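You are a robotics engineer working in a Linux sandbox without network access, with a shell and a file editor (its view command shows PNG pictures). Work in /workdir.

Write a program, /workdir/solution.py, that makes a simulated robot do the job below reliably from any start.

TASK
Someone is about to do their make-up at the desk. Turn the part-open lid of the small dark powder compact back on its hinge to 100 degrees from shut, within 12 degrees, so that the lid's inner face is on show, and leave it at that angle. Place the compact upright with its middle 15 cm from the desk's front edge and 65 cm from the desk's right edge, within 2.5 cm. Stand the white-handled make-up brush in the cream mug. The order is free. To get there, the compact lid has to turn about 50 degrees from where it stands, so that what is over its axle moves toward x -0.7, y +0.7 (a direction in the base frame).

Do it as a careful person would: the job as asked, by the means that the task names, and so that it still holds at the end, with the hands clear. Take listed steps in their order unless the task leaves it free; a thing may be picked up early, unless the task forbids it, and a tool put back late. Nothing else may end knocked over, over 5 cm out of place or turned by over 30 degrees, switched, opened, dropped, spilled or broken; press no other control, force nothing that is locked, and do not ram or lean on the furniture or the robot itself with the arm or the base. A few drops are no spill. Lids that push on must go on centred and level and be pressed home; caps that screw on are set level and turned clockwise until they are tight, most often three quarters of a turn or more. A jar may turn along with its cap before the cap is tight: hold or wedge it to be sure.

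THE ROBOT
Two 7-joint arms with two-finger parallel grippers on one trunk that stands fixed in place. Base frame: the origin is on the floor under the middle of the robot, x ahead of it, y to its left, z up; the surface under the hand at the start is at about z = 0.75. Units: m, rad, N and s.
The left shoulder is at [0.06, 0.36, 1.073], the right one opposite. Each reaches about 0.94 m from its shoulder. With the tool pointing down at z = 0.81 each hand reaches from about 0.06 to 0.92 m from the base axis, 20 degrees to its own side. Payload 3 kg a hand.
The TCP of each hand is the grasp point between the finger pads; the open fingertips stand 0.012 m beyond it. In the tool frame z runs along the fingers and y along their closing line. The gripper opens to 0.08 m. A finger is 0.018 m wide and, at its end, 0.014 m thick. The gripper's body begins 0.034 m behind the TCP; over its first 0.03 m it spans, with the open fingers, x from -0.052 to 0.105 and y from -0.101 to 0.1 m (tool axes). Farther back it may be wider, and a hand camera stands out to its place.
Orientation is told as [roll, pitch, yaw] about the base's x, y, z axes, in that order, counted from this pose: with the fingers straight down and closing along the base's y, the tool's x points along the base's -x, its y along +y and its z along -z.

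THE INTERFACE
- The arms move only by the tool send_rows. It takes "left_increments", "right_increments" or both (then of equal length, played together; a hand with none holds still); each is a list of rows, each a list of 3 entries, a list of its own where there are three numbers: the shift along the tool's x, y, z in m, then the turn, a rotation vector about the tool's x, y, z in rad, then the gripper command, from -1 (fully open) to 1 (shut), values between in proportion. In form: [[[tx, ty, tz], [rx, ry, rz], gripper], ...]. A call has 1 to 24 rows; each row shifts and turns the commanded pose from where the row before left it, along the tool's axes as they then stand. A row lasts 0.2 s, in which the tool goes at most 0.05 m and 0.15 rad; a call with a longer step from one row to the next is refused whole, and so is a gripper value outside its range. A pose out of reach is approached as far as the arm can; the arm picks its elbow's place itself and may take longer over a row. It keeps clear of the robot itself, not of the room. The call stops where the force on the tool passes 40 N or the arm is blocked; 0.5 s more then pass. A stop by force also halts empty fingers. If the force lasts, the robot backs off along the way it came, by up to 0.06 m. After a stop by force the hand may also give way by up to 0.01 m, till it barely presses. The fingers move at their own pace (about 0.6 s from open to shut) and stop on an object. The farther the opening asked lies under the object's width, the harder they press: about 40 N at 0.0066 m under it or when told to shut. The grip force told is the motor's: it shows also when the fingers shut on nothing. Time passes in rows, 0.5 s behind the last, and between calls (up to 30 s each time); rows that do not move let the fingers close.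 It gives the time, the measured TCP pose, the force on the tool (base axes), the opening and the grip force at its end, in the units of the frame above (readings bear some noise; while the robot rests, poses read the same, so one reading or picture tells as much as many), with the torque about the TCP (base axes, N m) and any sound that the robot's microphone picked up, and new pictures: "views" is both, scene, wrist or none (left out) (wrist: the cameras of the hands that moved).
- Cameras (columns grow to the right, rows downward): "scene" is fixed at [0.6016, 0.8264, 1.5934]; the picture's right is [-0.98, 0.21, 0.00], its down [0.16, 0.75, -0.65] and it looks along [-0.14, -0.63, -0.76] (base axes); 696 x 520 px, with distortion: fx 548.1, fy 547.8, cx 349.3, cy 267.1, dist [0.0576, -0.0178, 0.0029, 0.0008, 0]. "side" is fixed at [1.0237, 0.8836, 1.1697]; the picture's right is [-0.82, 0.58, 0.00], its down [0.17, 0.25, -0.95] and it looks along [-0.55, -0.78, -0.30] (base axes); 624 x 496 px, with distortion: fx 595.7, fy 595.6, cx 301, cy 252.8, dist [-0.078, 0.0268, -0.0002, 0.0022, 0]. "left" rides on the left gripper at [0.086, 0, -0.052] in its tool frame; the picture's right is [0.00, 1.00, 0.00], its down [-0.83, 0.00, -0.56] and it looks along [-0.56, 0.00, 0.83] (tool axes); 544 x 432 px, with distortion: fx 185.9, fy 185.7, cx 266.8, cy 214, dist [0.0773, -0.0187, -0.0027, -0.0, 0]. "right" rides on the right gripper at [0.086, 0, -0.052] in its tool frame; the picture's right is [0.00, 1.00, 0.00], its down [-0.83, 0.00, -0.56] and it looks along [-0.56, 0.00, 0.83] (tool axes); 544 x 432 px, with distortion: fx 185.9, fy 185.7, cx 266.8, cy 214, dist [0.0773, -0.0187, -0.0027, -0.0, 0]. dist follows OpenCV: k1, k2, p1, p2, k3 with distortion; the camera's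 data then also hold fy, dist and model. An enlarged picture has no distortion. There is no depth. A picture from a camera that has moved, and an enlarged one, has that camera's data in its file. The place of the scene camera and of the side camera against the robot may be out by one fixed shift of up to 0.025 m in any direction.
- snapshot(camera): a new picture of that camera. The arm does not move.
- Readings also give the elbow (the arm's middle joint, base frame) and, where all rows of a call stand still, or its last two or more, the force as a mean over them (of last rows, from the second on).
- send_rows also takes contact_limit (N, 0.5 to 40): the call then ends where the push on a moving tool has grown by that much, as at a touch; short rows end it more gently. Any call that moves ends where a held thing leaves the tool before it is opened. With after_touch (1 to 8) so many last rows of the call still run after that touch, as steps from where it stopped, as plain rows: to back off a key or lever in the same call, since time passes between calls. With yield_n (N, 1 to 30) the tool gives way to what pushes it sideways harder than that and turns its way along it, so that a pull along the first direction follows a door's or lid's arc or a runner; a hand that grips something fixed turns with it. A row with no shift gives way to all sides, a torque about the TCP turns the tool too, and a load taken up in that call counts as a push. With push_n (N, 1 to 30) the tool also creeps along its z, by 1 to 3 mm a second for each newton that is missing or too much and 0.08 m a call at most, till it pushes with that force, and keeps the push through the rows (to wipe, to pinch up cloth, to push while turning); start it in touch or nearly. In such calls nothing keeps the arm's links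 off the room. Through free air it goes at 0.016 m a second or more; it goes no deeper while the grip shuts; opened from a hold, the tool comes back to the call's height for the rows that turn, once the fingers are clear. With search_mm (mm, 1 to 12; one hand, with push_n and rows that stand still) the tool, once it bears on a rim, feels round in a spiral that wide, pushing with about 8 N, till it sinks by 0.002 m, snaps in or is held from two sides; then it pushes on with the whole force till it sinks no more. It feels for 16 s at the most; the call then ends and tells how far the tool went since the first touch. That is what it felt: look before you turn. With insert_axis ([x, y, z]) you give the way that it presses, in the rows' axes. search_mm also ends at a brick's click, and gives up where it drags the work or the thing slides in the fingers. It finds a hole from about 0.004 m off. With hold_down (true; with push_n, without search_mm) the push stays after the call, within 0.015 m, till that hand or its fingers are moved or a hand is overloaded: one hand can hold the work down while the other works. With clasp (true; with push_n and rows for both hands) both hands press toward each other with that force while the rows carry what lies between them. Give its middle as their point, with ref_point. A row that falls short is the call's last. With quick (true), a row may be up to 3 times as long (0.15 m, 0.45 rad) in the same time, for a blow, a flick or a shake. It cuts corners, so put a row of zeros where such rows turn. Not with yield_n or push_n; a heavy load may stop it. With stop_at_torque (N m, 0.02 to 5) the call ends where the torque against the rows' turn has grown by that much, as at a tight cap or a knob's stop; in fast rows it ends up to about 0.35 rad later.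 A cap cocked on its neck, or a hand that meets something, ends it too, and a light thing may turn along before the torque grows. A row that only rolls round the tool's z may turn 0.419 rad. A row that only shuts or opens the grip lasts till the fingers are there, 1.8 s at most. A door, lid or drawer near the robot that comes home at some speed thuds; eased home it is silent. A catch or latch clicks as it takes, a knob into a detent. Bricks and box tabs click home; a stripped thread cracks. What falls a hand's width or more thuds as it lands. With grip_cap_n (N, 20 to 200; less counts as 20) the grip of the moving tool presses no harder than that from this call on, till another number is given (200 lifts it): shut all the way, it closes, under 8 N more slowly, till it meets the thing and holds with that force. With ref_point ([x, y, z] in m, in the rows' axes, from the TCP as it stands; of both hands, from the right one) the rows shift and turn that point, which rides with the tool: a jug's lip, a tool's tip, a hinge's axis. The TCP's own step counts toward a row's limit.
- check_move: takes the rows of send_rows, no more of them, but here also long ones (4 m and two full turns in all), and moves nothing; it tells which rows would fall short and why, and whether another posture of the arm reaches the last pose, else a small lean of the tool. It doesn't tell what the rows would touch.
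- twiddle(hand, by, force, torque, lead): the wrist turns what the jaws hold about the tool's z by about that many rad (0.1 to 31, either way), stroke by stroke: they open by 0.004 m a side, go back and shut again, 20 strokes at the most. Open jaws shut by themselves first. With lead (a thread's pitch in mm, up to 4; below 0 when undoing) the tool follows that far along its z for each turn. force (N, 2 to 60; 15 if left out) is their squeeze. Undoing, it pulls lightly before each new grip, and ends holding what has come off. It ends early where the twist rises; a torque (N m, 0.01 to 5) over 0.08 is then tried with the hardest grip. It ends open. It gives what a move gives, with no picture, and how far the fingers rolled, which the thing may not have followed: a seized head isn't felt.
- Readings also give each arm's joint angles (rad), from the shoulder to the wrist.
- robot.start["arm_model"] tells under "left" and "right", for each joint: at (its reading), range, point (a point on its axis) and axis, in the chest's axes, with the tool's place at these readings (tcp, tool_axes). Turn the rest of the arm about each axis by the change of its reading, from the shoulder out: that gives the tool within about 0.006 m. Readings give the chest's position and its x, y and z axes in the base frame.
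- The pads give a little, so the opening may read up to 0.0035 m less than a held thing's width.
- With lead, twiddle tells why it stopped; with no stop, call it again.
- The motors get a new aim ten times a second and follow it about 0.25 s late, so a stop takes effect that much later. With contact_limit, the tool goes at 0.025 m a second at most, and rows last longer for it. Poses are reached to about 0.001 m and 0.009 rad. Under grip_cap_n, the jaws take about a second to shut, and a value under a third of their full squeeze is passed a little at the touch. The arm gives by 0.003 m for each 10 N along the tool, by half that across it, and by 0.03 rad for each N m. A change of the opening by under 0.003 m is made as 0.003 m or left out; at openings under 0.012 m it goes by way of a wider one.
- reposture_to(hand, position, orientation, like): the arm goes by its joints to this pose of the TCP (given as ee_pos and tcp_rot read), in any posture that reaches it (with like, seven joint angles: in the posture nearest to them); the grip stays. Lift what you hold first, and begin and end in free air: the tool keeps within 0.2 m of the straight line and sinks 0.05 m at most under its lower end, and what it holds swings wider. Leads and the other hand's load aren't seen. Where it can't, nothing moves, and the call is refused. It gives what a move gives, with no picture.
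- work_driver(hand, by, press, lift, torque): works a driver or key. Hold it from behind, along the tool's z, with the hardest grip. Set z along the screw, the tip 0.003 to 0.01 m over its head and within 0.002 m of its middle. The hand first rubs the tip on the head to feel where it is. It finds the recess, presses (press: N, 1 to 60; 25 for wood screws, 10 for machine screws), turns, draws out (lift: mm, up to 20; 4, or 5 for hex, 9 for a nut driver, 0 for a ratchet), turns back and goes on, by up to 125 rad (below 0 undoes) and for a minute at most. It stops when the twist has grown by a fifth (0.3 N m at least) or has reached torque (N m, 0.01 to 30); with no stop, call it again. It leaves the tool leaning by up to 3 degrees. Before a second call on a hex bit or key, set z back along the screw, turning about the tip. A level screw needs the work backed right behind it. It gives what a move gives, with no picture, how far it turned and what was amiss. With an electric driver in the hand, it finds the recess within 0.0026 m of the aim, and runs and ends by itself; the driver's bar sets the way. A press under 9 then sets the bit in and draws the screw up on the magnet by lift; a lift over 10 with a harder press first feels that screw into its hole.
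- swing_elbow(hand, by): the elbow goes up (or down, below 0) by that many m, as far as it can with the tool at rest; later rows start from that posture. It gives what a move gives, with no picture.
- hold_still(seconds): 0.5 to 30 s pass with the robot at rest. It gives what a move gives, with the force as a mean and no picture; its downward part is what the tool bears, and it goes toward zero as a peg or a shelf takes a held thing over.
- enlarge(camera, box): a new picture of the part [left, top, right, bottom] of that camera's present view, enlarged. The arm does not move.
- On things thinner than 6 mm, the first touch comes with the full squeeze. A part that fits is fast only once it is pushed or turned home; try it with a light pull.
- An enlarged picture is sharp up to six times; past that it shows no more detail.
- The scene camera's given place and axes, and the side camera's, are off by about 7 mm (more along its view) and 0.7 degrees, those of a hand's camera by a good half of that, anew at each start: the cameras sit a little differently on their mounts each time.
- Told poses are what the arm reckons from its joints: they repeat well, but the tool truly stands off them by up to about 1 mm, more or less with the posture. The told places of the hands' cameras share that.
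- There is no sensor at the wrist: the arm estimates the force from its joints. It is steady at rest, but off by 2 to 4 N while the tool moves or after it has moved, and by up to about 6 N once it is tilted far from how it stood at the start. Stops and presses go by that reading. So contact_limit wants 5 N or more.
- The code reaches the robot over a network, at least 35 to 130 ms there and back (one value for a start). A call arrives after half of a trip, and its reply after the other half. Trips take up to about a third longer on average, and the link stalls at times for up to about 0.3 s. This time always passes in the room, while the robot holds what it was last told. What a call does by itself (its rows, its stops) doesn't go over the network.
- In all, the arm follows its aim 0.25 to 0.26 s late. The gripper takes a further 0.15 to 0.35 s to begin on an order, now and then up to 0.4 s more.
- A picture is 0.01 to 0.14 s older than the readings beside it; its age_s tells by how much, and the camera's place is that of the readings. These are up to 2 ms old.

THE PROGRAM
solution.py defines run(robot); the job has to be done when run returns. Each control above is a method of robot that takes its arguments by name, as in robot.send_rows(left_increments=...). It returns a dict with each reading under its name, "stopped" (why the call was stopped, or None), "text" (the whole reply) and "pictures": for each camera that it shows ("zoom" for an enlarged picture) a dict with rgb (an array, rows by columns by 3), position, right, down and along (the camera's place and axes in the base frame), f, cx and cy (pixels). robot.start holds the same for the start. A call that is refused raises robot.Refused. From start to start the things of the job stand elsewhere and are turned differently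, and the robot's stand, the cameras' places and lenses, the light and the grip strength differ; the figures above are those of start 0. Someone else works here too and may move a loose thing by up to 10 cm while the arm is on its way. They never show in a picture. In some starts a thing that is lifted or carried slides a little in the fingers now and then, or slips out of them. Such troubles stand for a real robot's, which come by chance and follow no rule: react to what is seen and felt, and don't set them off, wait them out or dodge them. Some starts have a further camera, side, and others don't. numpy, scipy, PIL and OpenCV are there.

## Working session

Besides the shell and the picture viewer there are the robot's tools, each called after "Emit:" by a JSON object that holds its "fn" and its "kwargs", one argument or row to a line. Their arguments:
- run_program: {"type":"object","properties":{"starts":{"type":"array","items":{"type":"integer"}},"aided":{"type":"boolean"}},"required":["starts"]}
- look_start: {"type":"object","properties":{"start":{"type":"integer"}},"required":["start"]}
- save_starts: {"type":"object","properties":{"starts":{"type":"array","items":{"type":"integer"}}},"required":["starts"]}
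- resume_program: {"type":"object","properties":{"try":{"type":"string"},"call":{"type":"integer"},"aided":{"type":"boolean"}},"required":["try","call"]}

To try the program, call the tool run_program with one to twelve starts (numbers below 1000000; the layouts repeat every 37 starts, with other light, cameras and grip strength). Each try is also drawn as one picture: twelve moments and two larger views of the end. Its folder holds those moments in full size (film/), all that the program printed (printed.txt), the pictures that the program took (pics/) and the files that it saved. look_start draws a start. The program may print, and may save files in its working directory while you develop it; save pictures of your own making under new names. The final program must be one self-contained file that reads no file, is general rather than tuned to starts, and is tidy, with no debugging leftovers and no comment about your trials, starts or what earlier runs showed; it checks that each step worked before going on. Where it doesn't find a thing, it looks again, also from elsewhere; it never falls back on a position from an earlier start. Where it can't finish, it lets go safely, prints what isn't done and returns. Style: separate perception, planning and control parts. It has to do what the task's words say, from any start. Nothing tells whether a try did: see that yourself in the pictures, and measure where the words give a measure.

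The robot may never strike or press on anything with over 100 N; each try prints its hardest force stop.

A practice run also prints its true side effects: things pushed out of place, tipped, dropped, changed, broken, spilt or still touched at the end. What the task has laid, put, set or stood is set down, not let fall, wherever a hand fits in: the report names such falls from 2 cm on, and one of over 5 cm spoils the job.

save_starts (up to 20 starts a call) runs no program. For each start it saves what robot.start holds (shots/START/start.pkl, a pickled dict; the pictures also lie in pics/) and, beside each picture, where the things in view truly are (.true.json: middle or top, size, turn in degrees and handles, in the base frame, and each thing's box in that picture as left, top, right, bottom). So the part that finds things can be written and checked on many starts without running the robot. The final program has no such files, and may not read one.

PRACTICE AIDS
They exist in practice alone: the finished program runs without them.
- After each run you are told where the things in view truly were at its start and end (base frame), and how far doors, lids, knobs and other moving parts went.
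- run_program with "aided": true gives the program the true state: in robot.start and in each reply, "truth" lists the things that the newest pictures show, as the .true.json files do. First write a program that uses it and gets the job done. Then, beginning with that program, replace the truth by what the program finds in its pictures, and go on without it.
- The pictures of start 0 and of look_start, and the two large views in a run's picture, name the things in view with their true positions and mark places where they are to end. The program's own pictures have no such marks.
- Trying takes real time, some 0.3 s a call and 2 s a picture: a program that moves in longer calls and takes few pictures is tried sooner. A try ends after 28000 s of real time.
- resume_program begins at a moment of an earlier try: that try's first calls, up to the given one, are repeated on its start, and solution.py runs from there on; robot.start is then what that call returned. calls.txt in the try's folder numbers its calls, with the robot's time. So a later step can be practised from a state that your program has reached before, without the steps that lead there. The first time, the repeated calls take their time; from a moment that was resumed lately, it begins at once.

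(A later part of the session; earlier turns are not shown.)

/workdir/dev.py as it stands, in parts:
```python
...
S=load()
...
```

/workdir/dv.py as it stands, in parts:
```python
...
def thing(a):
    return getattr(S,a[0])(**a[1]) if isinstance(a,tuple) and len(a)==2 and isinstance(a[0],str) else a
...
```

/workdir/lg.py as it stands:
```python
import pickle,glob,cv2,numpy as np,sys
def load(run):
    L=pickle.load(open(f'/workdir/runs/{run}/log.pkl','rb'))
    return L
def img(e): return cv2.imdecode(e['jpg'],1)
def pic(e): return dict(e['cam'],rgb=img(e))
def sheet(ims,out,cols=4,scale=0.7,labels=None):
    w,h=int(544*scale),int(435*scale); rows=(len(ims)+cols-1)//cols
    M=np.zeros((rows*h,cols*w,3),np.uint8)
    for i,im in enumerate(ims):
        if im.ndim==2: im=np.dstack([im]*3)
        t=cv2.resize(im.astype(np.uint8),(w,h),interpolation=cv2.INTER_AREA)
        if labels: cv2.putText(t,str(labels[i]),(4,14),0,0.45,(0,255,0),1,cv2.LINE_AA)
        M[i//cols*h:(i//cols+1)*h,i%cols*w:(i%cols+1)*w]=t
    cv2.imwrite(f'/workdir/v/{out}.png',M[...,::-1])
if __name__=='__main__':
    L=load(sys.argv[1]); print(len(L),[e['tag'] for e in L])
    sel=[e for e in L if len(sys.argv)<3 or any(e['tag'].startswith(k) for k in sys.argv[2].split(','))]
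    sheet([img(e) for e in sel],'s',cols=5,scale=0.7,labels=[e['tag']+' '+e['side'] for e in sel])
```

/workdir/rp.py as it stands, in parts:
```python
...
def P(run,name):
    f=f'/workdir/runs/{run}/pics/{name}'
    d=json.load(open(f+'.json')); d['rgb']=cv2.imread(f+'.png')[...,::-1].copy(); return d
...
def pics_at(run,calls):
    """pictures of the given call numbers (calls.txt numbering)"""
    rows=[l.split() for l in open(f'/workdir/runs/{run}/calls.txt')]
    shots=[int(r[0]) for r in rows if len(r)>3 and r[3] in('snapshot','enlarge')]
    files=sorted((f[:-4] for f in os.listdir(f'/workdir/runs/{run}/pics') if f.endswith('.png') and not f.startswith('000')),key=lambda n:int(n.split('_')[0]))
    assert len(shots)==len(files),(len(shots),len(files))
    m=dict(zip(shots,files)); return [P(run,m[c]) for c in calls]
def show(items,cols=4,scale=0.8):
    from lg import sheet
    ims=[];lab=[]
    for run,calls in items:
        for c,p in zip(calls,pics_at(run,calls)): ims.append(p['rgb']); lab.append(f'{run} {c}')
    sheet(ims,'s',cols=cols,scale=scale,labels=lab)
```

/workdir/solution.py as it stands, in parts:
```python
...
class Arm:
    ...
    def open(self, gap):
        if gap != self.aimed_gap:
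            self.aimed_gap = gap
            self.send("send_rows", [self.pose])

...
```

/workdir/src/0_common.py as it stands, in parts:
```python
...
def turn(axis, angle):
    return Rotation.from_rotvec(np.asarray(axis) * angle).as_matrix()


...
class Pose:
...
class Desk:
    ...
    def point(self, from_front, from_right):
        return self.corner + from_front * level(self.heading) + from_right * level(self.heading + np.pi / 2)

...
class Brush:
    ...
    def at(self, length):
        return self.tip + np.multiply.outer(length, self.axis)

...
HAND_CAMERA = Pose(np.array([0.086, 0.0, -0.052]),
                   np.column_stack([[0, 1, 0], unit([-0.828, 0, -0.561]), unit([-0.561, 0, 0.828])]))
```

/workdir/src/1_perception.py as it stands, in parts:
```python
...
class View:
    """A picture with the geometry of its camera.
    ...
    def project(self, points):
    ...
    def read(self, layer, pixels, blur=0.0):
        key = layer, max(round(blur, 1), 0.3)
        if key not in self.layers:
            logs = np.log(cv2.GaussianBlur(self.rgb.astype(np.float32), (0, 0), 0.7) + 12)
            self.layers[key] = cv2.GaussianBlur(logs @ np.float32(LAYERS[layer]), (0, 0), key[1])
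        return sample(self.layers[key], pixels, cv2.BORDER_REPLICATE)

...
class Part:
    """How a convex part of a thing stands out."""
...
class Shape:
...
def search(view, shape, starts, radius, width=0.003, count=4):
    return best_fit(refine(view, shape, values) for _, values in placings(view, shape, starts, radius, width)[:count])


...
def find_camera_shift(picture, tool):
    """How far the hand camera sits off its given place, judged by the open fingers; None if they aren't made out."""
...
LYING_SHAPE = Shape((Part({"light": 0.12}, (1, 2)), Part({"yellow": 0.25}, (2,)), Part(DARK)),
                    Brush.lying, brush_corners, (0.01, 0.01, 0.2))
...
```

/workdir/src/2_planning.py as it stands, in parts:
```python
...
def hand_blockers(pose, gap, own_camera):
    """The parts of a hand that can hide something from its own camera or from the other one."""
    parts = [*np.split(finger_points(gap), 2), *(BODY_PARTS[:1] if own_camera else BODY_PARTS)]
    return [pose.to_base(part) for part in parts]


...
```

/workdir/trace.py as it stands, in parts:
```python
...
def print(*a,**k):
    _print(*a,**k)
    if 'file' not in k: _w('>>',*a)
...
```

Emit:
{"fn": "run_program", "kwargs": {
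  "starts": [148,149,150,151,152,153,154,155,156,157,158,159]
}}

```text
start 148: the program ran to its end; ended at 264 s after 159 calls; force stops 0; side effects: none; picture: runs/040_start148/film.png
truly, at the start (base frame, m): compact lid middle [0.598, -0.146, 0.791], turned to 49.9 degrees (shut 0.0, open 115.0); powder compact middle [0.607, -0.156, 0.757], turned 43.0 degrees; desk front top [0.57, -0.02, 0.75], turned -90.0 degrees; makeup brush middle [0.494, 0.159, 0.766], turned -41.0 degrees; mug middle [0.597, 0.467, 0.797], turned 115.0 degrees; bedside cabinet middle [1.098, -0.818, 0.25], turned -90.0 degrees; right desk drawer middle [0.64, -0.303, 0.649], slid to 0.0 (shut 0.0, open 0.35); pocket tissue pack middle [0.818, 0.402, 0.761], turned 10.0 degrees
truly, at the end (base frame, m): compact lid middle [0.555, 0.028, 0.795], turned to 99.5 degrees (shut 0.0, open 115.0); powder compact middle [0.583, 0.0, 0.757], turned 46.0 degrees; desk front top [0.57, -0.02, 0.75], turned -90.0 degrees; makeup brush middle [0.616, 0.457, 0.834], turned 43.0 degrees; mug middle [0.597, 0.467, 0.797], turned 115.0 degrees; bedside cabinet middle [1.098, -0.818, 0.25], turned -90.0 degrees; pocket tissue pack middle [0.818, 0.402, 0.761], turned 10.0 degrees; right desk drawer middle [0.64, -0.303, 0.649], slid to 0.0 (shut 0.0, open 0.35); left desk drawer middle [0.64, 0.346, 0.649], slid to 0.0 (shut 0.0, open 0.35); tissue middle [0.858, 0.229, 0.754], its own corners [[0.81, 0.329, 0.75], [0.779, 0.143, 0.754], [0.838, 0.212, 0.761], [0.947, 0.304, 0.751]], 85% lying open
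truly, parts that move: compact lid turns from 0 (shut) to 115 (open) degrees: 49.9 at the start, 49.4 to 99.5 on the way, 99.5 at the end; right desk drawer slides from 0 (shut) to 350 (open) mm: 0 at the start, 0 to 0 on the way, 0 at the end; hand soap pump slides from 0 (shut) to 13 (open) mm: -0 at the start, -0 to -0 on the way, -0 at the end; left desk drawer slides from 0 (shut) to 350 (open) mm: 0 at the start, 0 to 0 on the way, 0 at the end; sprayer button slides from 0 (shut) to 4 (open) mm: -0 at the start, -0 to -0 on the way, -0 at the end
stand_brush: done
turn_lid: the compact is not where it was
turn_lid: done
carry_compact: the compact slipped out of the fingers
carry_compact: done
The job is done.

start 149: the program ran to its end; ended at 233 s after 153 calls; force stops 0; side effects: none; picture: runs/040_start149/film.png
truly, at the start (base frame, m): compact lid middle [0.73, -0.128, 0.791], turned to 49.9 degrees (shut 0.0, open 115.0); powder compact middle [0.721, -0.117, 0.757], turned -141.0 degrees; desk front top [0.62, -0.07, 0.75], turned -90.0 degrees; makeup brush middle [0.552, 0.183, 0.766], turned 123.0 degrees; mug middle [0.589, 0.337, 0.797], turned 174.0 degrees
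truly, at the end (base frame, m): compact lid middle [0.663, -0.082, 0.794], turned to 100.6 degrees (shut 0.0, open 115.0); powder compact middle [0.636, -0.051, 0.757], turned -140.0 degrees; desk front top [0.62, -0.07, 0.75], turned -90.0 degrees; makeup brush middle [0.62, 0.337, 0.833], turned 23.0 degrees; mug middle [0.589, 0.337, 0.797], turned 174.0 degrees; bedside cabinet middle [1.148, -0.868, 0.25], turned -90.0 degrees; pocket tissue pack middle [0.868, 0.352, 0.761], turned 10.0 degrees; right desk drawer middle [0.69, -0.353, 0.649], slid to 0.0 (shut 0.0, open 0.35); left desk drawer middle [0.69, 0.296, 0.649], slid to 0.0 (shut 0.0, open 0.35); tissue middle [0.908, 0.179, 0.754], its own corners [[0.86, 0.279, 0.75], [0.829, 0.093, 0.754], [0.888, 0.162, 0.761], [0.997, 0.254, 0.751]], 85% lying open
truly, parts that move: compact lid turns from 0 (shut) to 115 (open) degrees: 49.9 at the start, 49.7 to 100.7 on the way, 100.6 at the end; right desk drawer slides from 0 (shut) to 350 (open) mm: 0 at the start, 0 to 0 on the way, 0 at the end; left desk drawer slides from 0 (shut) to 350 (open) mm: 0 at the start, 0 to 0 on the way, 0 at the end; sprayer button slides from 0 (shut) to 4 (open) mm: -0 at the start, -0 to -0 on the way, -0 at the end
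stand_brush: the brush met something over the mug's floor
stand_brush: done
turn_lid: done
carry_compact: done
The job is done.

start 150: the program ran to its end; ended at 164 s after 103 calls; force stops 0; side effects: none; picture: runs/040_start150/film.png
truly, at the start (base frame, m): compact lid middle [0.629, -0.129, 0.791], turned to 49.9 degrees (shut 0.0, open 115.0); powder compact middle [0.615, -0.131, 0.757], turned -82.0 degrees; desk front top [0.57, -0.07, 0.75], turned -90.0 degrees; makeup brush middle [0.489, 0.117, 0.766], turned 57.0 degrees; mug middle [0.667, 0.241, 0.797], turned -93.0 degrees; bedside cabinet middle [1.098, -0.868, 0.25], turned -90.0 degrees; pocket tissue pack middle [0.818, 0.352, 0.761], turned 10.0 degrees; tissue middle [0.858, 0.179, 0.754], its own corners [[0.81, 0.279, 0.75], [0.779, 0.093, 0.754], [0.838, 0.162, 0.761], [0.947, 0.254, 0.751]], 85% lying open
truly, at the end (base frame, m): compact lid middle [0.629, -0.045, 0.795], turned to 99.2 degrees (shut 0.0, open 115.0); powder compact middle [0.589, -0.051, 0.757], turned -81.0 degrees; desk front top [0.57, -0.07, 0.75], turned -90.0 degrees; makeup brush middle [0.681, 0.26, 0.834], turned 19.0 degrees; mug middle [0.667, 0.241, 0.797], turned -93.0 degrees; bedside cabinet middle [1.098, -0.868, 0.25], turned -90.0 degrees; pocket tissue pack middle [0.818, 0.352, 0.761], turned 10.0 degrees; right desk drawer middle [0.64, -0.353, 0.649], slid to 0.0 (shut 0.0, open 0.35); left desk drawer middle [0.64, 0.296, 0.649], slid to 0.0 (shut 0.0, open 0.35); tissue middle [0.858, 0.179, 0.754], its own corners [[0.81, 0.279, 0.75], [0.779, 0.093, 0.754], [0.838, 0.162, 0.761], [0.947, 0.254, 0.751]], 85% lying open
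truly, parts that move: compact lid turns from 0 (shut) to 115 (open) degrees: 49.9 at the start, 49.9 to 99.2 on the way, 99.2 at the end; right desk drawer slides from 0 (shut) to 350 (open) mm: 0 at the start, 0 to 0 on the way, 0 at the end; hand soap pump slides from 0 (shut) to 13 (open) mm: -0 at the start, -0 to -0 on the way, -0 at the end; left desk drawer slides from 0 (shut) to 350 (open) mm: 0 at the start, 0 to 0 on the way, 0 at the end
stand_brush: done
turn_lid: done
carry_compact: done
The job is done.

start 151: the program ran to its end; ended at 163 s after 106 calls; force stops 0; side effects: none; picture: runs/040_start151/film.png
truly, at the start (base frame, m): compact lid middle [0.723, -0.258, 0.791], turned to 49.9 degrees (shut 0.0, open 115.0); powder compact middle [0.717, -0.245, 0.757], turned -156.0 degrees; desk front top [0.62, -0.02, 0.75], turned -90.0 degrees; makeup brush middle [0.661, 0.26, 0.766], turned 51.0 degrees; mug middle [0.609, 0.442, 0.797], turned 73.0 degrees; bedside cabinet middle [1.148, -0.818, 0.25], turned -90.0 degrees
truly, at the end (base frame, m): compact lid middle [0.653, -0.036, 0.794], turned to 102.8 degrees (shut 0.0, open 115.0); powder compact middle [0.636, 0.002, 0.757], turned -156.0 degrees; desk front top [0.62, -0.02, 0.75], turned -90.0 degrees; makeup brush middle [0.615, 0.43, 0.834], turned 21.0 degrees; mug middle [0.609, 0.442, 0.797], turned 73.0 degrees; bedside cabinet middle [1.148, -0.818, 0.25], turned -90.0 degrees; pocket tissue pack middle [0.868, 0.402, 0.761], turned 10.0 degrees; right desk drawer middle [0.69, -0.303, 0.649], slid to 0.0 (shut 0.0, open 0.35); tissue middle [0.908, 0.23, 0.754], its own corners [[0.86, 0.329, 0.75], [0.829, 0.143, 0.754], [0.888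, 0.212, 0.761], [0.997, 0.304, 0.751]], 85% lying open; left desk drawer middle [0.69, 0.346, 0.649], slid to 0.0 (shut 0.0, open 0.35)
truly, parts that move: compact lid turns from 0 (shut) to 115 (open) degrees: 49.9 at the start, 49.7 to 102.8 on the way, 102.8 at the end; left desk drawer slides from 0 (shut) to 350 (open) mm: 0 at the start, 0 to 0 on the way, 0 at the end; right desk drawer slides from 0 (shut) to 350 (open) mm: 0 at the start, 0 to 0 on the way, 0 at the end; sprayer button slides from 0 (shut) to 4 (open) mm: -0 at the start, -0 to -0 on the way, -0 at the end; hand soap pump slides from 0 (shut) to 13 (open) mm: -0 at the start, -0 to -0 on the way, -0 at the end
stand_brush: done
turn_lid: done
carry_compact: done
The job is done.

start 152: the program ran to its end; ended at 162 s after 104 calls; force stops 0; side effects: none; picture: runs/040_start152/film.png
truly, at the start (base frame, m): compact lid middle [0.665, -0.242, 0.791], turned to 49.9 degrees (shut 0.0, open 115.0); powder compact middle [0.67, -0.229, 0.757], turned 161.0 degrees; desk front top [0.62, -0.12, 0.75], turned -90.0 degrees; makeup brush middle [0.649, 0.016, 0.766], turned -10.0 degrees; mug middle [0.607, 0.338, 0.797], turned 143.0 degrees; bedside cabinet middle [1.148, -0.918, 0.25], turned -90.0 degrees; right desk drawer middle [0.69, -0.403, 0.649], slid to 0.0 (shut 0.0, open 0.35)
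truly, at the end (base frame, m): compact lid middle [0.625, -0.14, 0.794], turned to 100.1 degrees (shut 0.0, open 115.0); powder compact middle [0.639, -0.102, 0.757], turned 161.0 degrees; desk front top [0.62, -0.12, 0.75], turned -90.0 degrees; makeup brush middle [0.633, 0.33, 0.834], turned 21.0 degrees; mug middle [0.607, 0.338, 0.797], turned 143.0 degrees; bedside cabinet middle [1.148, -0.918, 0.25], turned -90.0 degrees; pocket tissue pack middle [0.868, 0.302, 0.761], turned 10.0 degrees; left desk drawer middle [0.69, 0.246, 0.649], slid to 0.0 (shut 0.0, open 0.35); right desk drawer middle [0.69, -0.403, 0.649], slid to 0.0 (shut 0.0, open 0.35); sponge middle [0.58, 0.59, 0.766]
truly, parts that move: compact lid turns from 0 (shut) to 115 (open) degrees: 49.9 at the start, 49.5 to 100.2 on the way, 100.1 at the end; right desk drawer slides from 0 (shut) to 350 (open) mm: 0 at the start, 0 to 0 on the way, 0 at the end; left desk drawer slides from 0 (shut) to 350 (open) mm: 0 at the start, 0 to 0 on the way, 0 at the end
stand_brush: done
turn_lid: done
carry_compact: done
The job is done.

start 153: the program ran to its end; ended at 277 s after 192 calls; force stops 0; side effects: none; picture: runs/040_start153/film.png
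truly, at the start (base frame, m): compact lid middle [0.776, -0.179, 0.791], turned to 49.9 degrees (shut 0.0, open 115.0); powder compact middle [0.789, -0.173, 0.757], turned 116.0 degrees; desk front top [0.67, -0.02, 0.75], turned -90.0 degrees; makeup brush middle [0.661, 0.286, 0.766], turned 80.0 degrees; mug middle [0.582, 0.132, 0.797], turned 178.0 degrees; bedside cabinet middle [1.198, -0.818, 0.25], turned -90.0 degrees; right desk drawer middle [0.74, -0.303, 0.649], slid to 0.0 (shut 0.0, open 0.35); tissue middle [0.958, 0.229, 0.754], its own corners [[0.91, 0.329, 0.75], [0.879, 0.143, 0.754], [0.938, 0.212, 0.761], [1.047, 0.304, 0.751]], 85% lying open; pocket tissue pack middle [0.918, 0.402, 0.761], turned 10.0 degrees
truly, at the end (base frame, m): compact lid middle [0.653, -0.026, 0.794], turned to 102.1 degrees (shut 0.0, open 115.0); powder compact middle [0.689, -0.006, 0.757], turned 119.0 degrees; desk front top [0.67, -0.02, 0.75], turned -90.0 degrees; makeup brush middle [0.601, 0.143, 0.834], turned 92.0 degrees; mug middle [0.582, 0.132, 0.797], turned 178.0 degrees; sponge middle [0.63, 0.69, 0.766]; travel pot lid middle [0.88, 0.65, 0.783], turned -90.0 degrees; pocket tissue pack middle [0.918, 0.402, 0.761], turned 10.0 degrees; travel pot middle [0.88, 0.65, 0.768], turned -90.0 degrees; left desk drawer middle [0.74, 0.346, 0.649], slid to 0.0 (shut 0.0, open 0.35); travel pot lid middle [0.9, 0.72, 0.783], turned -90.0 degrees
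truly, parts that move: compact lid turns from 0 (shut) to 115 (open) degrees: 49.9 at the start, 49.5 to 102.1 on the way, 102.1 at the end; right desk drawer slides from 0 (shut) to 350 (open) mm: 0 at the start, 0 to 0 on the way, 0 at the end; left desk drawer slides from 0 (shut) to 350 (open) mm: 0 at the start, 0 to 0 on the way, 0 at the end; sprayer button slides from 0 (shut) to 4 (open) mm: -0 at the start, -0 to -0 on the way, -0 at the end
stand_brush: done
turn_lid: no plan can be reached
draw_compact: done
turn_lid: done
turn_lid: done
The job is done.

start 154: the program ran to its end; ended at 171 s after 112 calls; force stops 0; side effects: none; picture: runs/040_start154/film.png
truly, at the start (base frame, m): compact lid middle [0.758, 0.007, 0.791], turned to 49.9 degrees (shut 0.0, open 115.0); powder compact middle [0.75, -0.004, 0.757], turned -35.0 degrees; desk front top [0.67, -0.07, 0.75], turned -90.0 degrees; makeup brush middle [0.593, 0.15, 0.766], turned 121.0 degrees; mug middle [0.743, 0.258, 0.797], turned 90.0 degrees; bedside cabinet middle [1.198, -0.868, 0.25], turned -90.0 degrees
truly, at the end (base frame, m): compact lid middle [0.712, -0.018, 0.794], turned to 103.5 degrees (shut 0.0, open 115.0); powder compact middle [0.687, -0.052, 0.757], turned -36.0 degrees; desk front top [0.67, -0.07, 0.75], turned -90.0 degrees; makeup brush middle [0.755, 0.238, 0.834], turned -1.0 degrees; mug middle [0.743, 0.258, 0.797], turned 90.0 degrees; bedside cabinet middle [1.198, -0.868, 0.25], turned -90.0 degrees; pocket tissue pack middle [0.918, 0.352, 0.761], turned 10.0 degrees; left desk drawer middle [0.74, 0.296, 0.649], slid to 0.0 (shut 0.0, open 0.35); right desk drawer middle [0.74, -0.353, 0.649], slid to 0.0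 (shut 0.0, open 0.35); tissue middle [0.958, 0.179, 0.754], its own corners [[0.91, 0.279, 0.75], [0.879, 0.093, 0.754], [0.938, 0.162, 0.761], [1.047, 0.254, 0.751]], 85% lying open
truly, parts that move: compact lid turns from 0 (shut) to 115 (open) degrees: 49.9 at the start, 49.8 to 103.5 on the way, 103.5 at the end; right desk drawer slides from 0 (shut) to 350 (open) mm: 0 at the start, 0 to 0 on the way, 0 at the end; left desk drawer slides from 0 (shut) to 350 (open) mm: 0 at the start, 0 to 0 on the way, 0 at the end; laptop lid turns from 0 (shut) to 135 (open) degrees: -0 at the start, -0 to -0 on the way, -0 at the end
stand_brush: done
turn_lid: done
carry_compact: done
The job is done.

start 155: the program ran to its end; ended at 197 s after 114 calls; force stops 0; side effects: none; picture: runs/040_start155/film.png
truly, at the start (base frame, m): compact lid middle [0.715, -0.05, 0.791], turned to 49.9 degrees (shut 0.0, open 115.0); powder compact middle [0.727, -0.043, 0.757], turned 120.0 degrees; desk front top [0.62, -0.02, 0.75], turned -90.0 degrees; makeup brush middle [0.605, 0.236, 0.766], turned -101.0 degrees; mug middle [0.73, 0.357, 0.797], turned -26.0 degrees; bedside cabinet middle [1.148, -0.818, 0.25], turned -90.0 degrees
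truly, at the end (base frame, m): compact lid middle [0.602, -0.022, 0.794], turned to 102.5 degrees (shut 0.0, open 115.0); powder compact middle [0.638, -0.001, 0.757], turned 120.0 degrees; desk front top [0.62, -0.02, 0.75], turned -90.0 degrees; makeup brush middle [0.727, 0.367, 0.833], turned 27.0 degrees; mug middle [0.73, 0.357, 0.797], turned -26.0 degrees; bedside cabinet middle [1.148, -0.818, 0.25], turned -90.0 degrees; pocket tissue pack middle [0.868, 0.402, 0.761], turned 10.0 degrees; right desk drawer middle [0.69, -0.303, 0.649], slid to 0.0 (shut 0.0, open 0.35); tissue middle [0.908, 0.229, 0.754], its own corners [[0.86, 0.329, 0.75], [0.829, 0.143, 0.754], [0.888, 0.212, 0.761], [0.997, 0.304, 0.751]], 85% lying open; left desk drawer middle [0.69, 0.346, 0.649], slid to 0.0 (shut 0.0, open 0.35)
truly, parts that move: compact lid turns from 0 (shut) to 115 (open) degrees: 49.9 at the start, 49.9 to 102.5 on the way, 102.5 at the end; right desk drawer slides from 0 (shut) to 350 (open) mm: 0 at the start, 0 to 0 on the way, 0 at the end; left desk drawer slides from 0 (shut) to 350 (open) mm: 0 at the start, 0 to 0 on the way, 0 at the end; laptop lid turns from 0 (shut) to 135 (open) degrees: -0 at the start, -0 to -0 on the way, -0 at the end; sprayer button slides from 0 (shut) to 4 (open) mm: -0 at the start, -0 to -0 on the way, -0 at the end
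stand_brush: done
turn_lid: done
carry_compact: there is no grasp on the compact
draw_compact: done
The job is done.

start 156: the program ran to its end; ended at 157 s after 106 calls; force stops 0; side effects: none; picture: runs/040_start156/film.png
truly, at the start (base frame, m): compact lid middle [0.696, -0.125, 0.791], turned to 49.9 degrees (shut 0.0, open 115.0); powder compact middle [0.683, -0.119, 0.757], turned -115.0 degrees; desk front top [0.62, -0.07, 0.75], turned -90.0 degrees; makeup brush middle [0.701, 0.133, 0.766], turned -48.0 degrees; mug middle [0.524, 0.218, 0.797], turned -95.0 degrees; bedside cabinet middle [1.148, -0.868, 0.25], turned -90.0 degrees
truly, at the end (base frame, m): compact lid middle [0.675, -0.068, 0.795], turned to 99.3 degrees (shut 0.0, open 115.0); powder compact middle [0.639, -0.051, 0.757], turned -116.0 degrees; desk front top [0.62, -0.07, 0.75], turned -90.0 degrees; makeup brush middle [0.534, 0.245, 0.834], turned 44.0 degrees; mug middle [0.524, 0.218, 0.797], turned -95.0 degrees; bedside cabinet middle [1.148, -0.868, 0.25], turned -90.0 degrees; pocket tissue pack middle [0.868, 0.352, 0.761], turned 10.0 degrees; left desk drawer middle [0.69, 0.296, 0.649], slid to 0.0 (shut 0.0, open 0.35); tissue middle [0.908, 0.179, 0.754], its own corners [[0.86, 0.279, 0.75], [0.829, 0.093, 0.754], [0.888, 0.162, 0.761], [0.997, 0.254, 0.751]], 85% lying open
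truly, parts that move: compact lid turns from 0 (shut) to 115 (open) degrees: 49.9 at the start, 49.8 to 99.3 on the way, 99.3 at the end; left desk drawer slides from 0 (shut) to 350 (open) mm: 0 at the start, 0 to 0 on the way, 0 at the end; right desk drawer slides from 0 (shut) to 350 (open) mm: 0 at the start, 0 to 0 on the way, 0 at the end; laptop lid turns from 0 (shut) to 135 (open) degrees: -0 at the start, -0 to -0 on the way, -0 at the end; sprayer button slides from 0 (shut) to 4 (open) mm: -0 at the start, -0 to -0 on the way, -0 at the end
stand_brush: done
turn_lid: done
carry_compact: done
The job is done.

start 157: the program ran to its end; ended at 223 s after 135 calls; force stops 0; side effects: none; picture: runs/040_start157/film.png
truly, at the start (base frame, m): compact lid middle [0.641, -0.095, 0.791], turned to 49.9 degrees (shut 0.0, open 115.0); powder compact middle [0.655, -0.095, 0.757], turned 89.0 degrees; desk front top [0.57, -0.07, 0.75], turned -90.0 degrees; makeup brush middle [0.5, 0.075, 0.766], turned -123.0 degrees; mug middle [0.509, 0.246, 0.797], turned -172.0 degrees; bedside cabinet middle [1.098, -0.868, 0.25], turned -90.0 degrees
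truly, at the end (base frame, m): compact lid middle [0.553, -0.06, 0.794], turned to 100.5 degrees (shut 0.0, open 115.0); powder compact middle [0.593, -0.06, 0.757], turned 90.0 degrees; desk front top [0.57, -0.07, 0.75], turned -90.0 degrees; makeup brush middle [0.539, 0.248, 0.834], turned 5.0 degrees; mug middle [0.509, 0.246, 0.797], turned -172.0 degrees; bedside cabinet middle [1.098, -0.868, 0.25], turned -90.0 degrees; pocket tissue pack middle [0.818, 0.352, 0.761], turned 10.0 degrees; left desk drawer middle [0.64, 0.296, 0.649], slid to 0.0 (shut 0.0, open 0.35); right desk drawer middle [0.64, -0.353, 0.649], slid to 0.0 (shut 0.0, open 0.35); tissue middle [0.858, 0.18, 0.754], its own corners [[0.81, 0.279, 0.75], [0.779, 0.093, 0.754], [0.838, 0.162, 0.761], [0.947, 0.254, 0.751]], 85% lying open
truly, parts that move: compact lid turns from 0 (shut) to 115 (open) degrees: 49.9 at the start, 49.9 to 100.5 on the way, 100.5 at the end; right desk drawer slides from 0 (shut) to 350 (open) mm: 0 at the start, 0 to 0 on the way, 0 at the end; hand soap pump slides from 0 (shut) to 13 (open) mm: -0 at the start, -0 to -0 on the way, -0 at the end; left desk drawer slides from 0 (shut) to 350 (open) mm: 0 at the start, 0 to 0 on the way, 0 at the end; laptop lid turns from 0 (shut) to 135 (open) degrees: -0 at the start, -0 to -0 on the way, -0 at the end
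stand_brush: done
turn_lid: done
carry_compact: done
carry_compact: done
The job is done.

start 158: the program ran to its end; ended at 161 s after 106 calls; force stops 0; side effects: none; picture: runs/040_start158/film.png
truly, at the start (base frame, m): compact lid middle [0.683, -0.219, 0.791], turned to 49.9 degrees (shut 0.0, open 115.0); powder compact middle [0.682, -0.233, 0.757], turned -6.0 degrees; desk front top [0.57, -0.12, 0.75], turned -90.0 degrees; makeup brush middle [0.468, 0.073, 0.766], turned 83.0 degrees; mug middle [0.651, 0.336, 0.797], turned 7.0 degrees; bedside cabinet middle [1.098, -0.918, 0.25], turned -90.0 degrees; right desk drawer middle [0.64, -0.403, 0.649], slid to 0.0 (shut 0.0, open 0.35)
truly, at the end (base frame, m): compact lid middle [0.592, -0.053, 0.794], turned to 99.9 degrees (shut 0.0, open 115.0); powder compact middle [0.587, -0.093, 0.757], turned -7.0 degrees; desk front top [0.57, -0.12, 0.75], turned -90.0 degrees; makeup brush middle [0.644, 0.339, 0.834], turned 24.0 degrees; mug middle [0.651, 0.336, 0.797], turned 7.0 degrees; bedside cabinet middle [1.098, -0.918, 0.25], turned -90.0 degrees; pocket tissue pack middle [0.818, 0.302, 0.761], turned 10.0 degrees; left desk drawer middle [0.64, 0.246, 0.649], slid to 0.0 (shut 0.0, open 0.35); right desk drawer middle [0.64, -0.403, 0.649], slid to 0.0 (shut 0.0, open 0.35); sponge middle [0.53, 0.59, 0.766]
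truly, parts that move: compact lid turns from 0 (shut) to 115 (open) degrees: 49.9 at the start, 49.5 to 99.9 on the way, 99.9 at the end; right desk drawer slides from 0 (shut) to 350 (open) mm: 0 at the start, 0 to 0 on the way, 0 at the end; left desk drawer slides from 0 (shut) to 350 (open) mm: 0 at the start, 0 to 0 on the way, 0 at the end; sprayer button slides from 0 (shut) to 4 (open) mm: -0 at the start, -0 to -0 on the way, -0 at the end
stand_brush: done
turn_lid: done
carry_compact: done
The job is done.

start 159: the program ran to its end; ended at 180 s after 110 calls; force stops 0; side effects: none; picture: runs/040_start159/film.png
truly, at the start (base frame, m): compact lid middle [0.656, -0.313, 0.791], turned to 49.9 degrees (shut 0.0, open 115.0); powder compact middle [0.668, -0.32, 0.757], turned 61.0 degrees; desk front top [0.62, -0.12, 0.75], turned -90.0 degrees; makeup brush middle [0.572, 0.021, 0.766], turned 22.0 degrees; mug middle [0.738, 0.322, 0.797], turned 28.0 degrees; bedside cabinet middle [1.148, -0.918, 0.25], turned -90.0 degrees
truly, at the end (base frame, m): compact lid middle [0.607, -0.082, 0.795], turned to 99.4 degrees (shut 0.0, open 115.0); powder compact middle [0.64, -0.104, 0.757], turned 57.0 degrees; desk front top [0.62, -0.12, 0.75], turned -90.0 degrees; makeup brush middle [0.733, 0.321, 0.834], turned 16.0 degrees; mug middle [0.738, 0.322, 0.797], turned 28.0 degrees; bedside cabinet middle [1.148, -0.918, 0.25], turned -90.0 degrees; pocket tissue pack middle [0.868, 0.302, 0.761], turned 10.0 degrees; left desk drawer middle [0.69, 0.246, 0.649], slid to 0.0 (shut 0.0, open 0.35); right desk drawer middle [0.69, -0.403, 0.649], slid to 0.0 (shut 0.0, open 0.35); sponge middle [0.58, 0.59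, 0.766]; tissue middle [0.908, 0.129, 0.754], its own corners [[0.86, 0.229, 0.75], [0.829, 0.043, 0.754], [0.888, 0.112, 0.761], [0.997, 0.204, 0.751]], 85% lying open; travel pot lid middle [0.83, 0.55, 0.783], turned -90.0 degrees
truly, parts that move: compact lid turns from 0 (shut) to 115 (open) degrees: 49.9 at the start, 49.7 to 99.4 on the way, 99.4 at the end; left desk drawer slides from 0 (shut) to 350 (open) mm: 0 at the start, 0 to 0 on the way, 0 at the end; right desk drawer slides from 0 (shut) to 350 (open) mm: 0 at the start, 0 to 0 on the way, 0 at the end; hand soap pump slides from 0 (shut) to 13 (open) mm: -0 at the start, -0 to -0 on the way, -0 at the end
stand_brush: done
turn_lid: done
carry_compact: done
The job is done.
```

```bash
cd /workdir && cp solution.py good_v3.py; sed -n 14,60p runs/040_start149/calls.txt | grep -v check_move | awk '{printf "%s:%s:%s ",$1,$2,substr($4,1,4)}'; python3 - <<'EOF'
from rp import *
rows=[l.split() for l in open('/workdir/runs/040_start149/calls.txt')]
c=[int(r[0]) for r in rows if r[3] in('snapshot','enlarge') and 18<int(r[0])<80]
print(c)
show([('040_start149',c[:16])],cols=4,scale=0.55)
EOF
```

```text
15:22.3:send 16:22.4:enla 17:22.6:snap 18:23.9:send 20:26.4:send 21:26.4:snap 22:30.0:send 23:31.2:send 24:32.2:hold 25:34.4:send 27:40.2:send 28:41.9:send 30:44.0:send 31:44.1:enla 32:49.8:send 33:51.0:hold 34:51.0:enla 35:51.3:snap 36:53.8:send 38:60.3:send 39:62.2:send 40:63.6:send 41:64.8:send 42:65.8:hold 43:67.3:send 45:72.9:send 47:78.5:send 48:81.9:send 49:83.2:send 50:83.3:snap 51:83.3:snap 52:83.4:enla 53:83.7:enla 54:84.4:enla 55:85.1:enla 57:91.5:send 58:92.5:send 60:98.1:send [21, 31, 34, 35, 50, 51, 52, 53, 54, 55, 62, 63, 67, 76, 79]
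```

View /workdir/v/s.png

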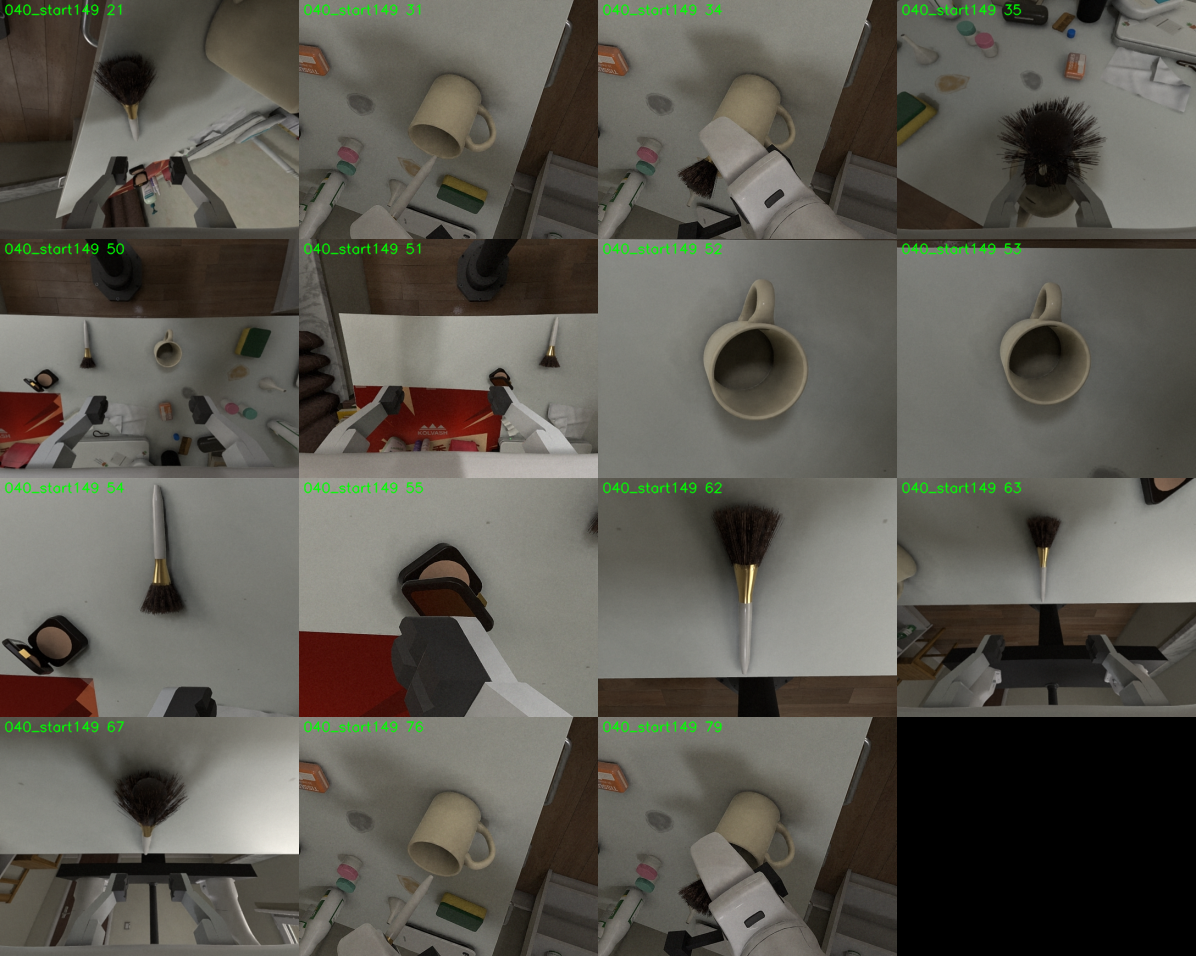

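```bash
cd /workdir && grep -l "pivot" *.py; for f in $(grep -l "pivot" t*.py e*.py mg.py 2>/dev/null | grep -v trace); do echo "--- $f"; cat $f | head -40; done; grep -H "pivot check" runs/*/notes.txt | awk '{print $NF, $1}' | sort -r | head -12
```

```text
good_v1.py
good_v2.py
good_v3.py
solution.py
t8.py
trace.py
--- t8.py
from rp import *
_s=S.search
def s(*a):
    f=_s(*a); ax=f.thing.axis@tool.axes; piv=np.degrees(np.arctan2(np.cross(held.axis,ax)[1],held.axis@ax))
    print(f'match {f.match:.2f} pivot {piv:.0f} slide {1000*(np.linalg.norm(f.thing.tip-tool.point)-np.linalg.norm(held.tip)):.0f}',end=' '); return f
S.search=s
E=[(d,e) for d in sorted(glob.glob('runs/019_*')) for e in pickle.load(open(d+'/held.pkl','rb')) if e['tag']=='down']
for d,e in E:
    tool=S.Pose(*e['pose']); held=S.Brush(*e['held']); v=S.View(e['pic'],e['shift'],S.hand_blockers(tool,e['gap'],True))
    print(S.has_pivoted(v,tool,held),d[9:],e['truth']['makeup brush'].get('tilt'))
def tool_of(p):
    ax=np.column_stack([p[k] for k in('right','down','along')])@S.HAND_CAMERA.axes.T
    return S.Pose(np.array(p['position'])-ax@S.HAND_CAMERA.point,ax)
for d in sorted(glob.glob('runs/02[023]_*')):
    run=d[5:]; rows=[l.split() for l in open(d+'/calls.txt')]; rows=[r for r in rows if len(r)>3 and r[0].isdigit()]
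    cs=[int(b[0]) for z,a,b in zip(rows,rows[1:],rows[2:]) if z[3] in('hold_still','send_rows') and a[3]=='enlarge' and b[3]=='snapshot' and rows[rows.index(b)+1][3]=='send_rows' and z[3]!='check_move' and float(b[1])<135]
    try: ps=pics_at(run,cs)
    except AssertionError: continue
    for c,p in zip(cs,ps):
        tool=tool_of(p)
        if 0.85<tool.point[2]<0.88: print(S.has_pivoted(S.View(p,(0,0,0),S.hand_blockers(tool,0.018,True)),tool,held),run,c)
0.71 runs/020_start5/notes.txt:[34
0.67 runs/020_start2/notes.txt:[37
0.59 runs/020_start9/notes.txt:[33
0.59 runs/020_start27/notes.txt:[34
0.32 runs/028_start4/notes.txt:[43
0.31 runs/028_start9/notes.txt:[45
0.31 runs/026_start10/notes.txt:[46
0.29 runs/020_start4/notes.txt:[69
0.28 runs/026_start4/notes.txt:[43
0.27 runs/028_start7/notes.txt:[42
0.24 runs/028_start13/notes.txt:[41
0.24 runs/026_start8/notes.txt:[45
```

```bash
cd /workdir && cat > q6.py <<'EOF'
from rp import *
from lg import sheet
def tool_of(p):
    ax=np.column_stack([p[k] for k in('right','down','along')])@S.HAND_CAMERA.axes.T
    return S.Pose(np.array(p['position'])-ax@S.HAND_CAMERA.point,ax)
D=[]
for d in sorted(glob.glob('runs/019_*')):
    for e in pickle.load(open(d+'/held.pkl','rb')):
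        if e['tag']=='down': D.append((d[5:],e['pic'],e['shift'],e['held'],e['truth']['makeup brush'].get('tilt'))); held=e['held']
for d in sorted(glob.glob('runs/02[0234568]_*')+glob.glob('runs/03[19]_*')+glob.glob('runs/04*')):
    run=d[5:]; rows=[l.split() for l in open(d+'/calls.txt')]; rows=[r for r in rows if len(r)>3 and r[0].isdigit()]
    cs=[int(b[0]) for z,a,b in zip(rows,rows[1:],rows[2:]) if z[3] in('hold_still','send_rows') and a[3]=='enlarge' and b[3]=='snapshot']
    try: ps=pics_at(run,cs); first=pics_at(run,[5,6])
    except (AssertionError,KeyError): continue
    for c,p in zip(cs,ps):
        t=tool_of(p)
        if 0.85<t.point[2]<0.88 and abs(t.axes[2,2])<0.8:
            f=min(first,key=lambda q:abs(q['cx']-p['cx'])+abs(q['f']-p['f'])); s=S.find_camera_shift(f,tool_of(f))
            D.append((f'{run}:{c}',p,np.zeros(3) if s is None else s,held,None))
pickle.dump(D,open('v/piv.pkl','wb')); print(len(D))
EOF
python3 q6.py; cat > q7.py <<'EOF'
from rp import *
from lg import sheet
def tool_of(p):
    ax=np.column_stack([p[k] for k in('right','down','along')])@S.HAND_CAMERA.axes.T
    return S.Pose(np.array(p['position'])-ax@S.HAND_CAMERA.point,ax)
R=[]
for name,p,shift,held,tilt in pickle.load(open('v/piv.pkl','rb')):
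    tool=tool_of(p); held=S.Brush(*held); v=S.View(p,shift,S.hand_blockers(tool,0.018,True))
    def build(pivot, slide):
        axes = tool.axes @ S.turn([0, 1, 0], pivot)
        return S.Brush(tool.point + axes @ held.at(slide), axes @ held.axis)
    shape = S.Shape((S.Part({}), *S.LYING_SHAPE.parts[1:]), build, S.brush_corners, (0.1, 0.005))
    f=S.search(v,shape,[(a,0.) for a in np.arange(-1.4,-.4,.07)],0.,.002)
    ax=f.thing.axis@tool.axes; piv=np.degrees(np.arctan2(np.cross(held.axis,ax)[1],held.axis@ax))
    R.append((f.match,name,piv,tilt,p['rgb']))
R.sort(key=lambda r:-r[0])
for r in R[:18]: print('%.2f'%r[0],r[1],'piv %.0f'%r[2],r[3])
sheet([r[4] for r in R[:18]],'s',cols=6,scale=.36,labels=['%.2f %s'%r[:2] for r in R[:18]])
EOF
python3 q7.py
```

```text
100
0.69 019_start2 piv -34 14
0.66 019_start5 piv -35 11
0.49 019_start9 piv -55 12
0.46 023_start118:35 piv -23 None
0.45 040_start149:35 piv -31 None
0.37 031_start133:39 piv -24 None
0.34 025_start22:37 piv -31 None
0.33 023_start119:37 piv -53 None
0.33 020_start4:69 piv -27 None
0.32 023_start114:35 piv -26 None
0.32 026_start8:45 piv -23 None
0.31 026_start10:46 piv -45 None
0.30 040_start155:37 piv -25 None
0.30 028_start7:42 piv -23 None
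0.30 031_start125:66 piv -78 None
0.30 039_start136:35 piv -79 None
0.29 023_start112:35 piv -34 None
0.27 026_start33:43 piv -32 None
```

View /workdir/v/s.png

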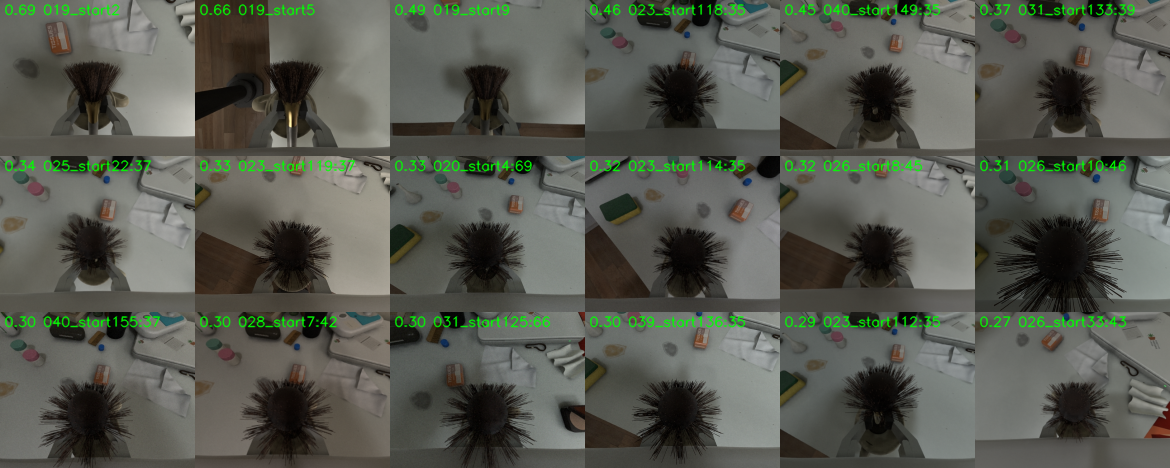

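```bash
cd /workdir && cat > q8.py <<'EOF'
from rp import *
from lg import sheet
def tool_of(p):
    ax=np.column_stack([p[k] for k in('right','down','along')])@S.HAND_CAMERA.axes.T
    return S.Pose(np.array(p['position'])-ax@S.HAND_CAMERA.point,ax)
D=pickle.load(open('v/piv.pkl','rb')); held=D[0][3]; have=[d[1]['position'] for d in D]
for d in sorted(glob.glob('runs/020_*')):
    fs=sorted(f for f in os.listdir(d+'/pics') if f.endswith(('left.png','right.png')))
    for f in fs:
        p=P(d[5:],f[:-4]); t=tool_of(p)
        if 0.85<t.point[2]<0.88 and abs(t.axes[2,2])<0.6 and not any(np.allclose(p['position'],h) for h in have):
            f0=P(d[5:],[g for g in fs if g.endswith(f[4:])][0][:-4]); s=S.find_camera_shift(f0,tool_of(f0))
            D.append((d[5:]+':'+f[:3],p,np.zeros(3) if s is None else s,held,None))
R=[]
for name,p,shift,held,tilt in D:
    tool=tool_of(p); held=S.Brush(*held); v=S.View(p,shift,S.hand_blockers(tool,0.018,True))
    def build(pivot, slide):
        axes = tool.axes @ S.turn([0, 1, 0], pivot)
        return S.Brush(tool.point + axes @ held.at(slide), axes @ held.axis)
    shape = S.Shape((S.Part({}), *S.LYING_SHAPE.parts[1:]), build, S.brush_corners, (0.1, 0.005))
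    f=S.search(v,shape,[(a,0.) for a in np.arange(-1.4,-.4,.07)],0.,.002)
    b=f.thing
    rd=lambda a,z,l='light':np.median(v.read(l,v.project(b.at(np.linspace(a,z,9)))))
    head=rd(.145,.16)
    R.append((f.match,name,rd(.10,.128)-head,rd(.085,.125,'yellow')-rd(.145,.16,'yellow'),rd(.09,.13)-head,rd(.07,.095)-head,p['rgb']))
R.sort(key=lambda r:-r[0]); pickle.dump(D,open('v/piv2.pkl','wb'))
for r in R[:16]: print('%.2f %-20s ferrule %.2f yellow %.2f both %.2f handle %.2f'%r[:6])
A=np.array([r[2:6] for r in R[16:]]); print('rest max',A.max(0).round(2),'95%',np.percentile(A,95,0).round(2),len(R))
sheet([r[6] for r in R[:12]],'s',cols=6,scale=.36,labels=['%.2f %s'%r[:2] for r in R[:12]])
EOF
python3 q8.py
```

```text
0.69 019_start2           ferrule -0.04 yellow 0.28 both -0.26 handle -0.42
0.66 019_start5           ferrule 0.50 yellow 0.19 both 0.58 handle 1.83
0.49 019_start9           ferrule 0.21 yellow 0.27 both 0.11 handle 0.41
0.46 023_start118:35      ferrule -0.30 yellow -0.12 both -0.30 handle 0.04
0.45 040_start149:35      ferrule 0.38 yellow 0.02 both 0.15 handle 0.15
0.37 031_start133:39      ferrule -0.21 yellow -0.06 both -0.19 handle 0.44
0.34 025_start22:37       ferrule -0.28 yellow 0.07 both -0.19 handle 0.39
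0.33 023_start119:37      ferrule -0.20 yellow -0.02 both -0.18 handle 0.34
0.33 020_start4:69        ferrule -0.33 yellow -0.14 both -0.32 handle -0.05
0.32 023_start114:35      ferrule -0.34 yellow -0.06 both -0.33 handle -0.25
0.32 026_start8:45        ferrule -0.20 yellow -0.05 both -0.23 handle -0.36
0.31 026_start10:46       ferrule -0.09 yellow -0.06 both -0.09 handle -0.03
0.30 040_start155:37      ferrule -0.08 yellow -0.07 both -0.07 handle -0.03
0.30 028_start7:42        ferrule -0.16 yellow -0.06 both -0.17 handle -0.22
0.30 031_start125:66      ferrule -0.03 yellow -0.00 both -0.04 handle 0.67
0.30 039_start136:35      ferrule -0.24 yellow -0.04 both -0.22 handle -0.06
rest max [0.93 0.12 0.64 1.19] 95% [0.03 0.04 0.02 0.92] 100
```

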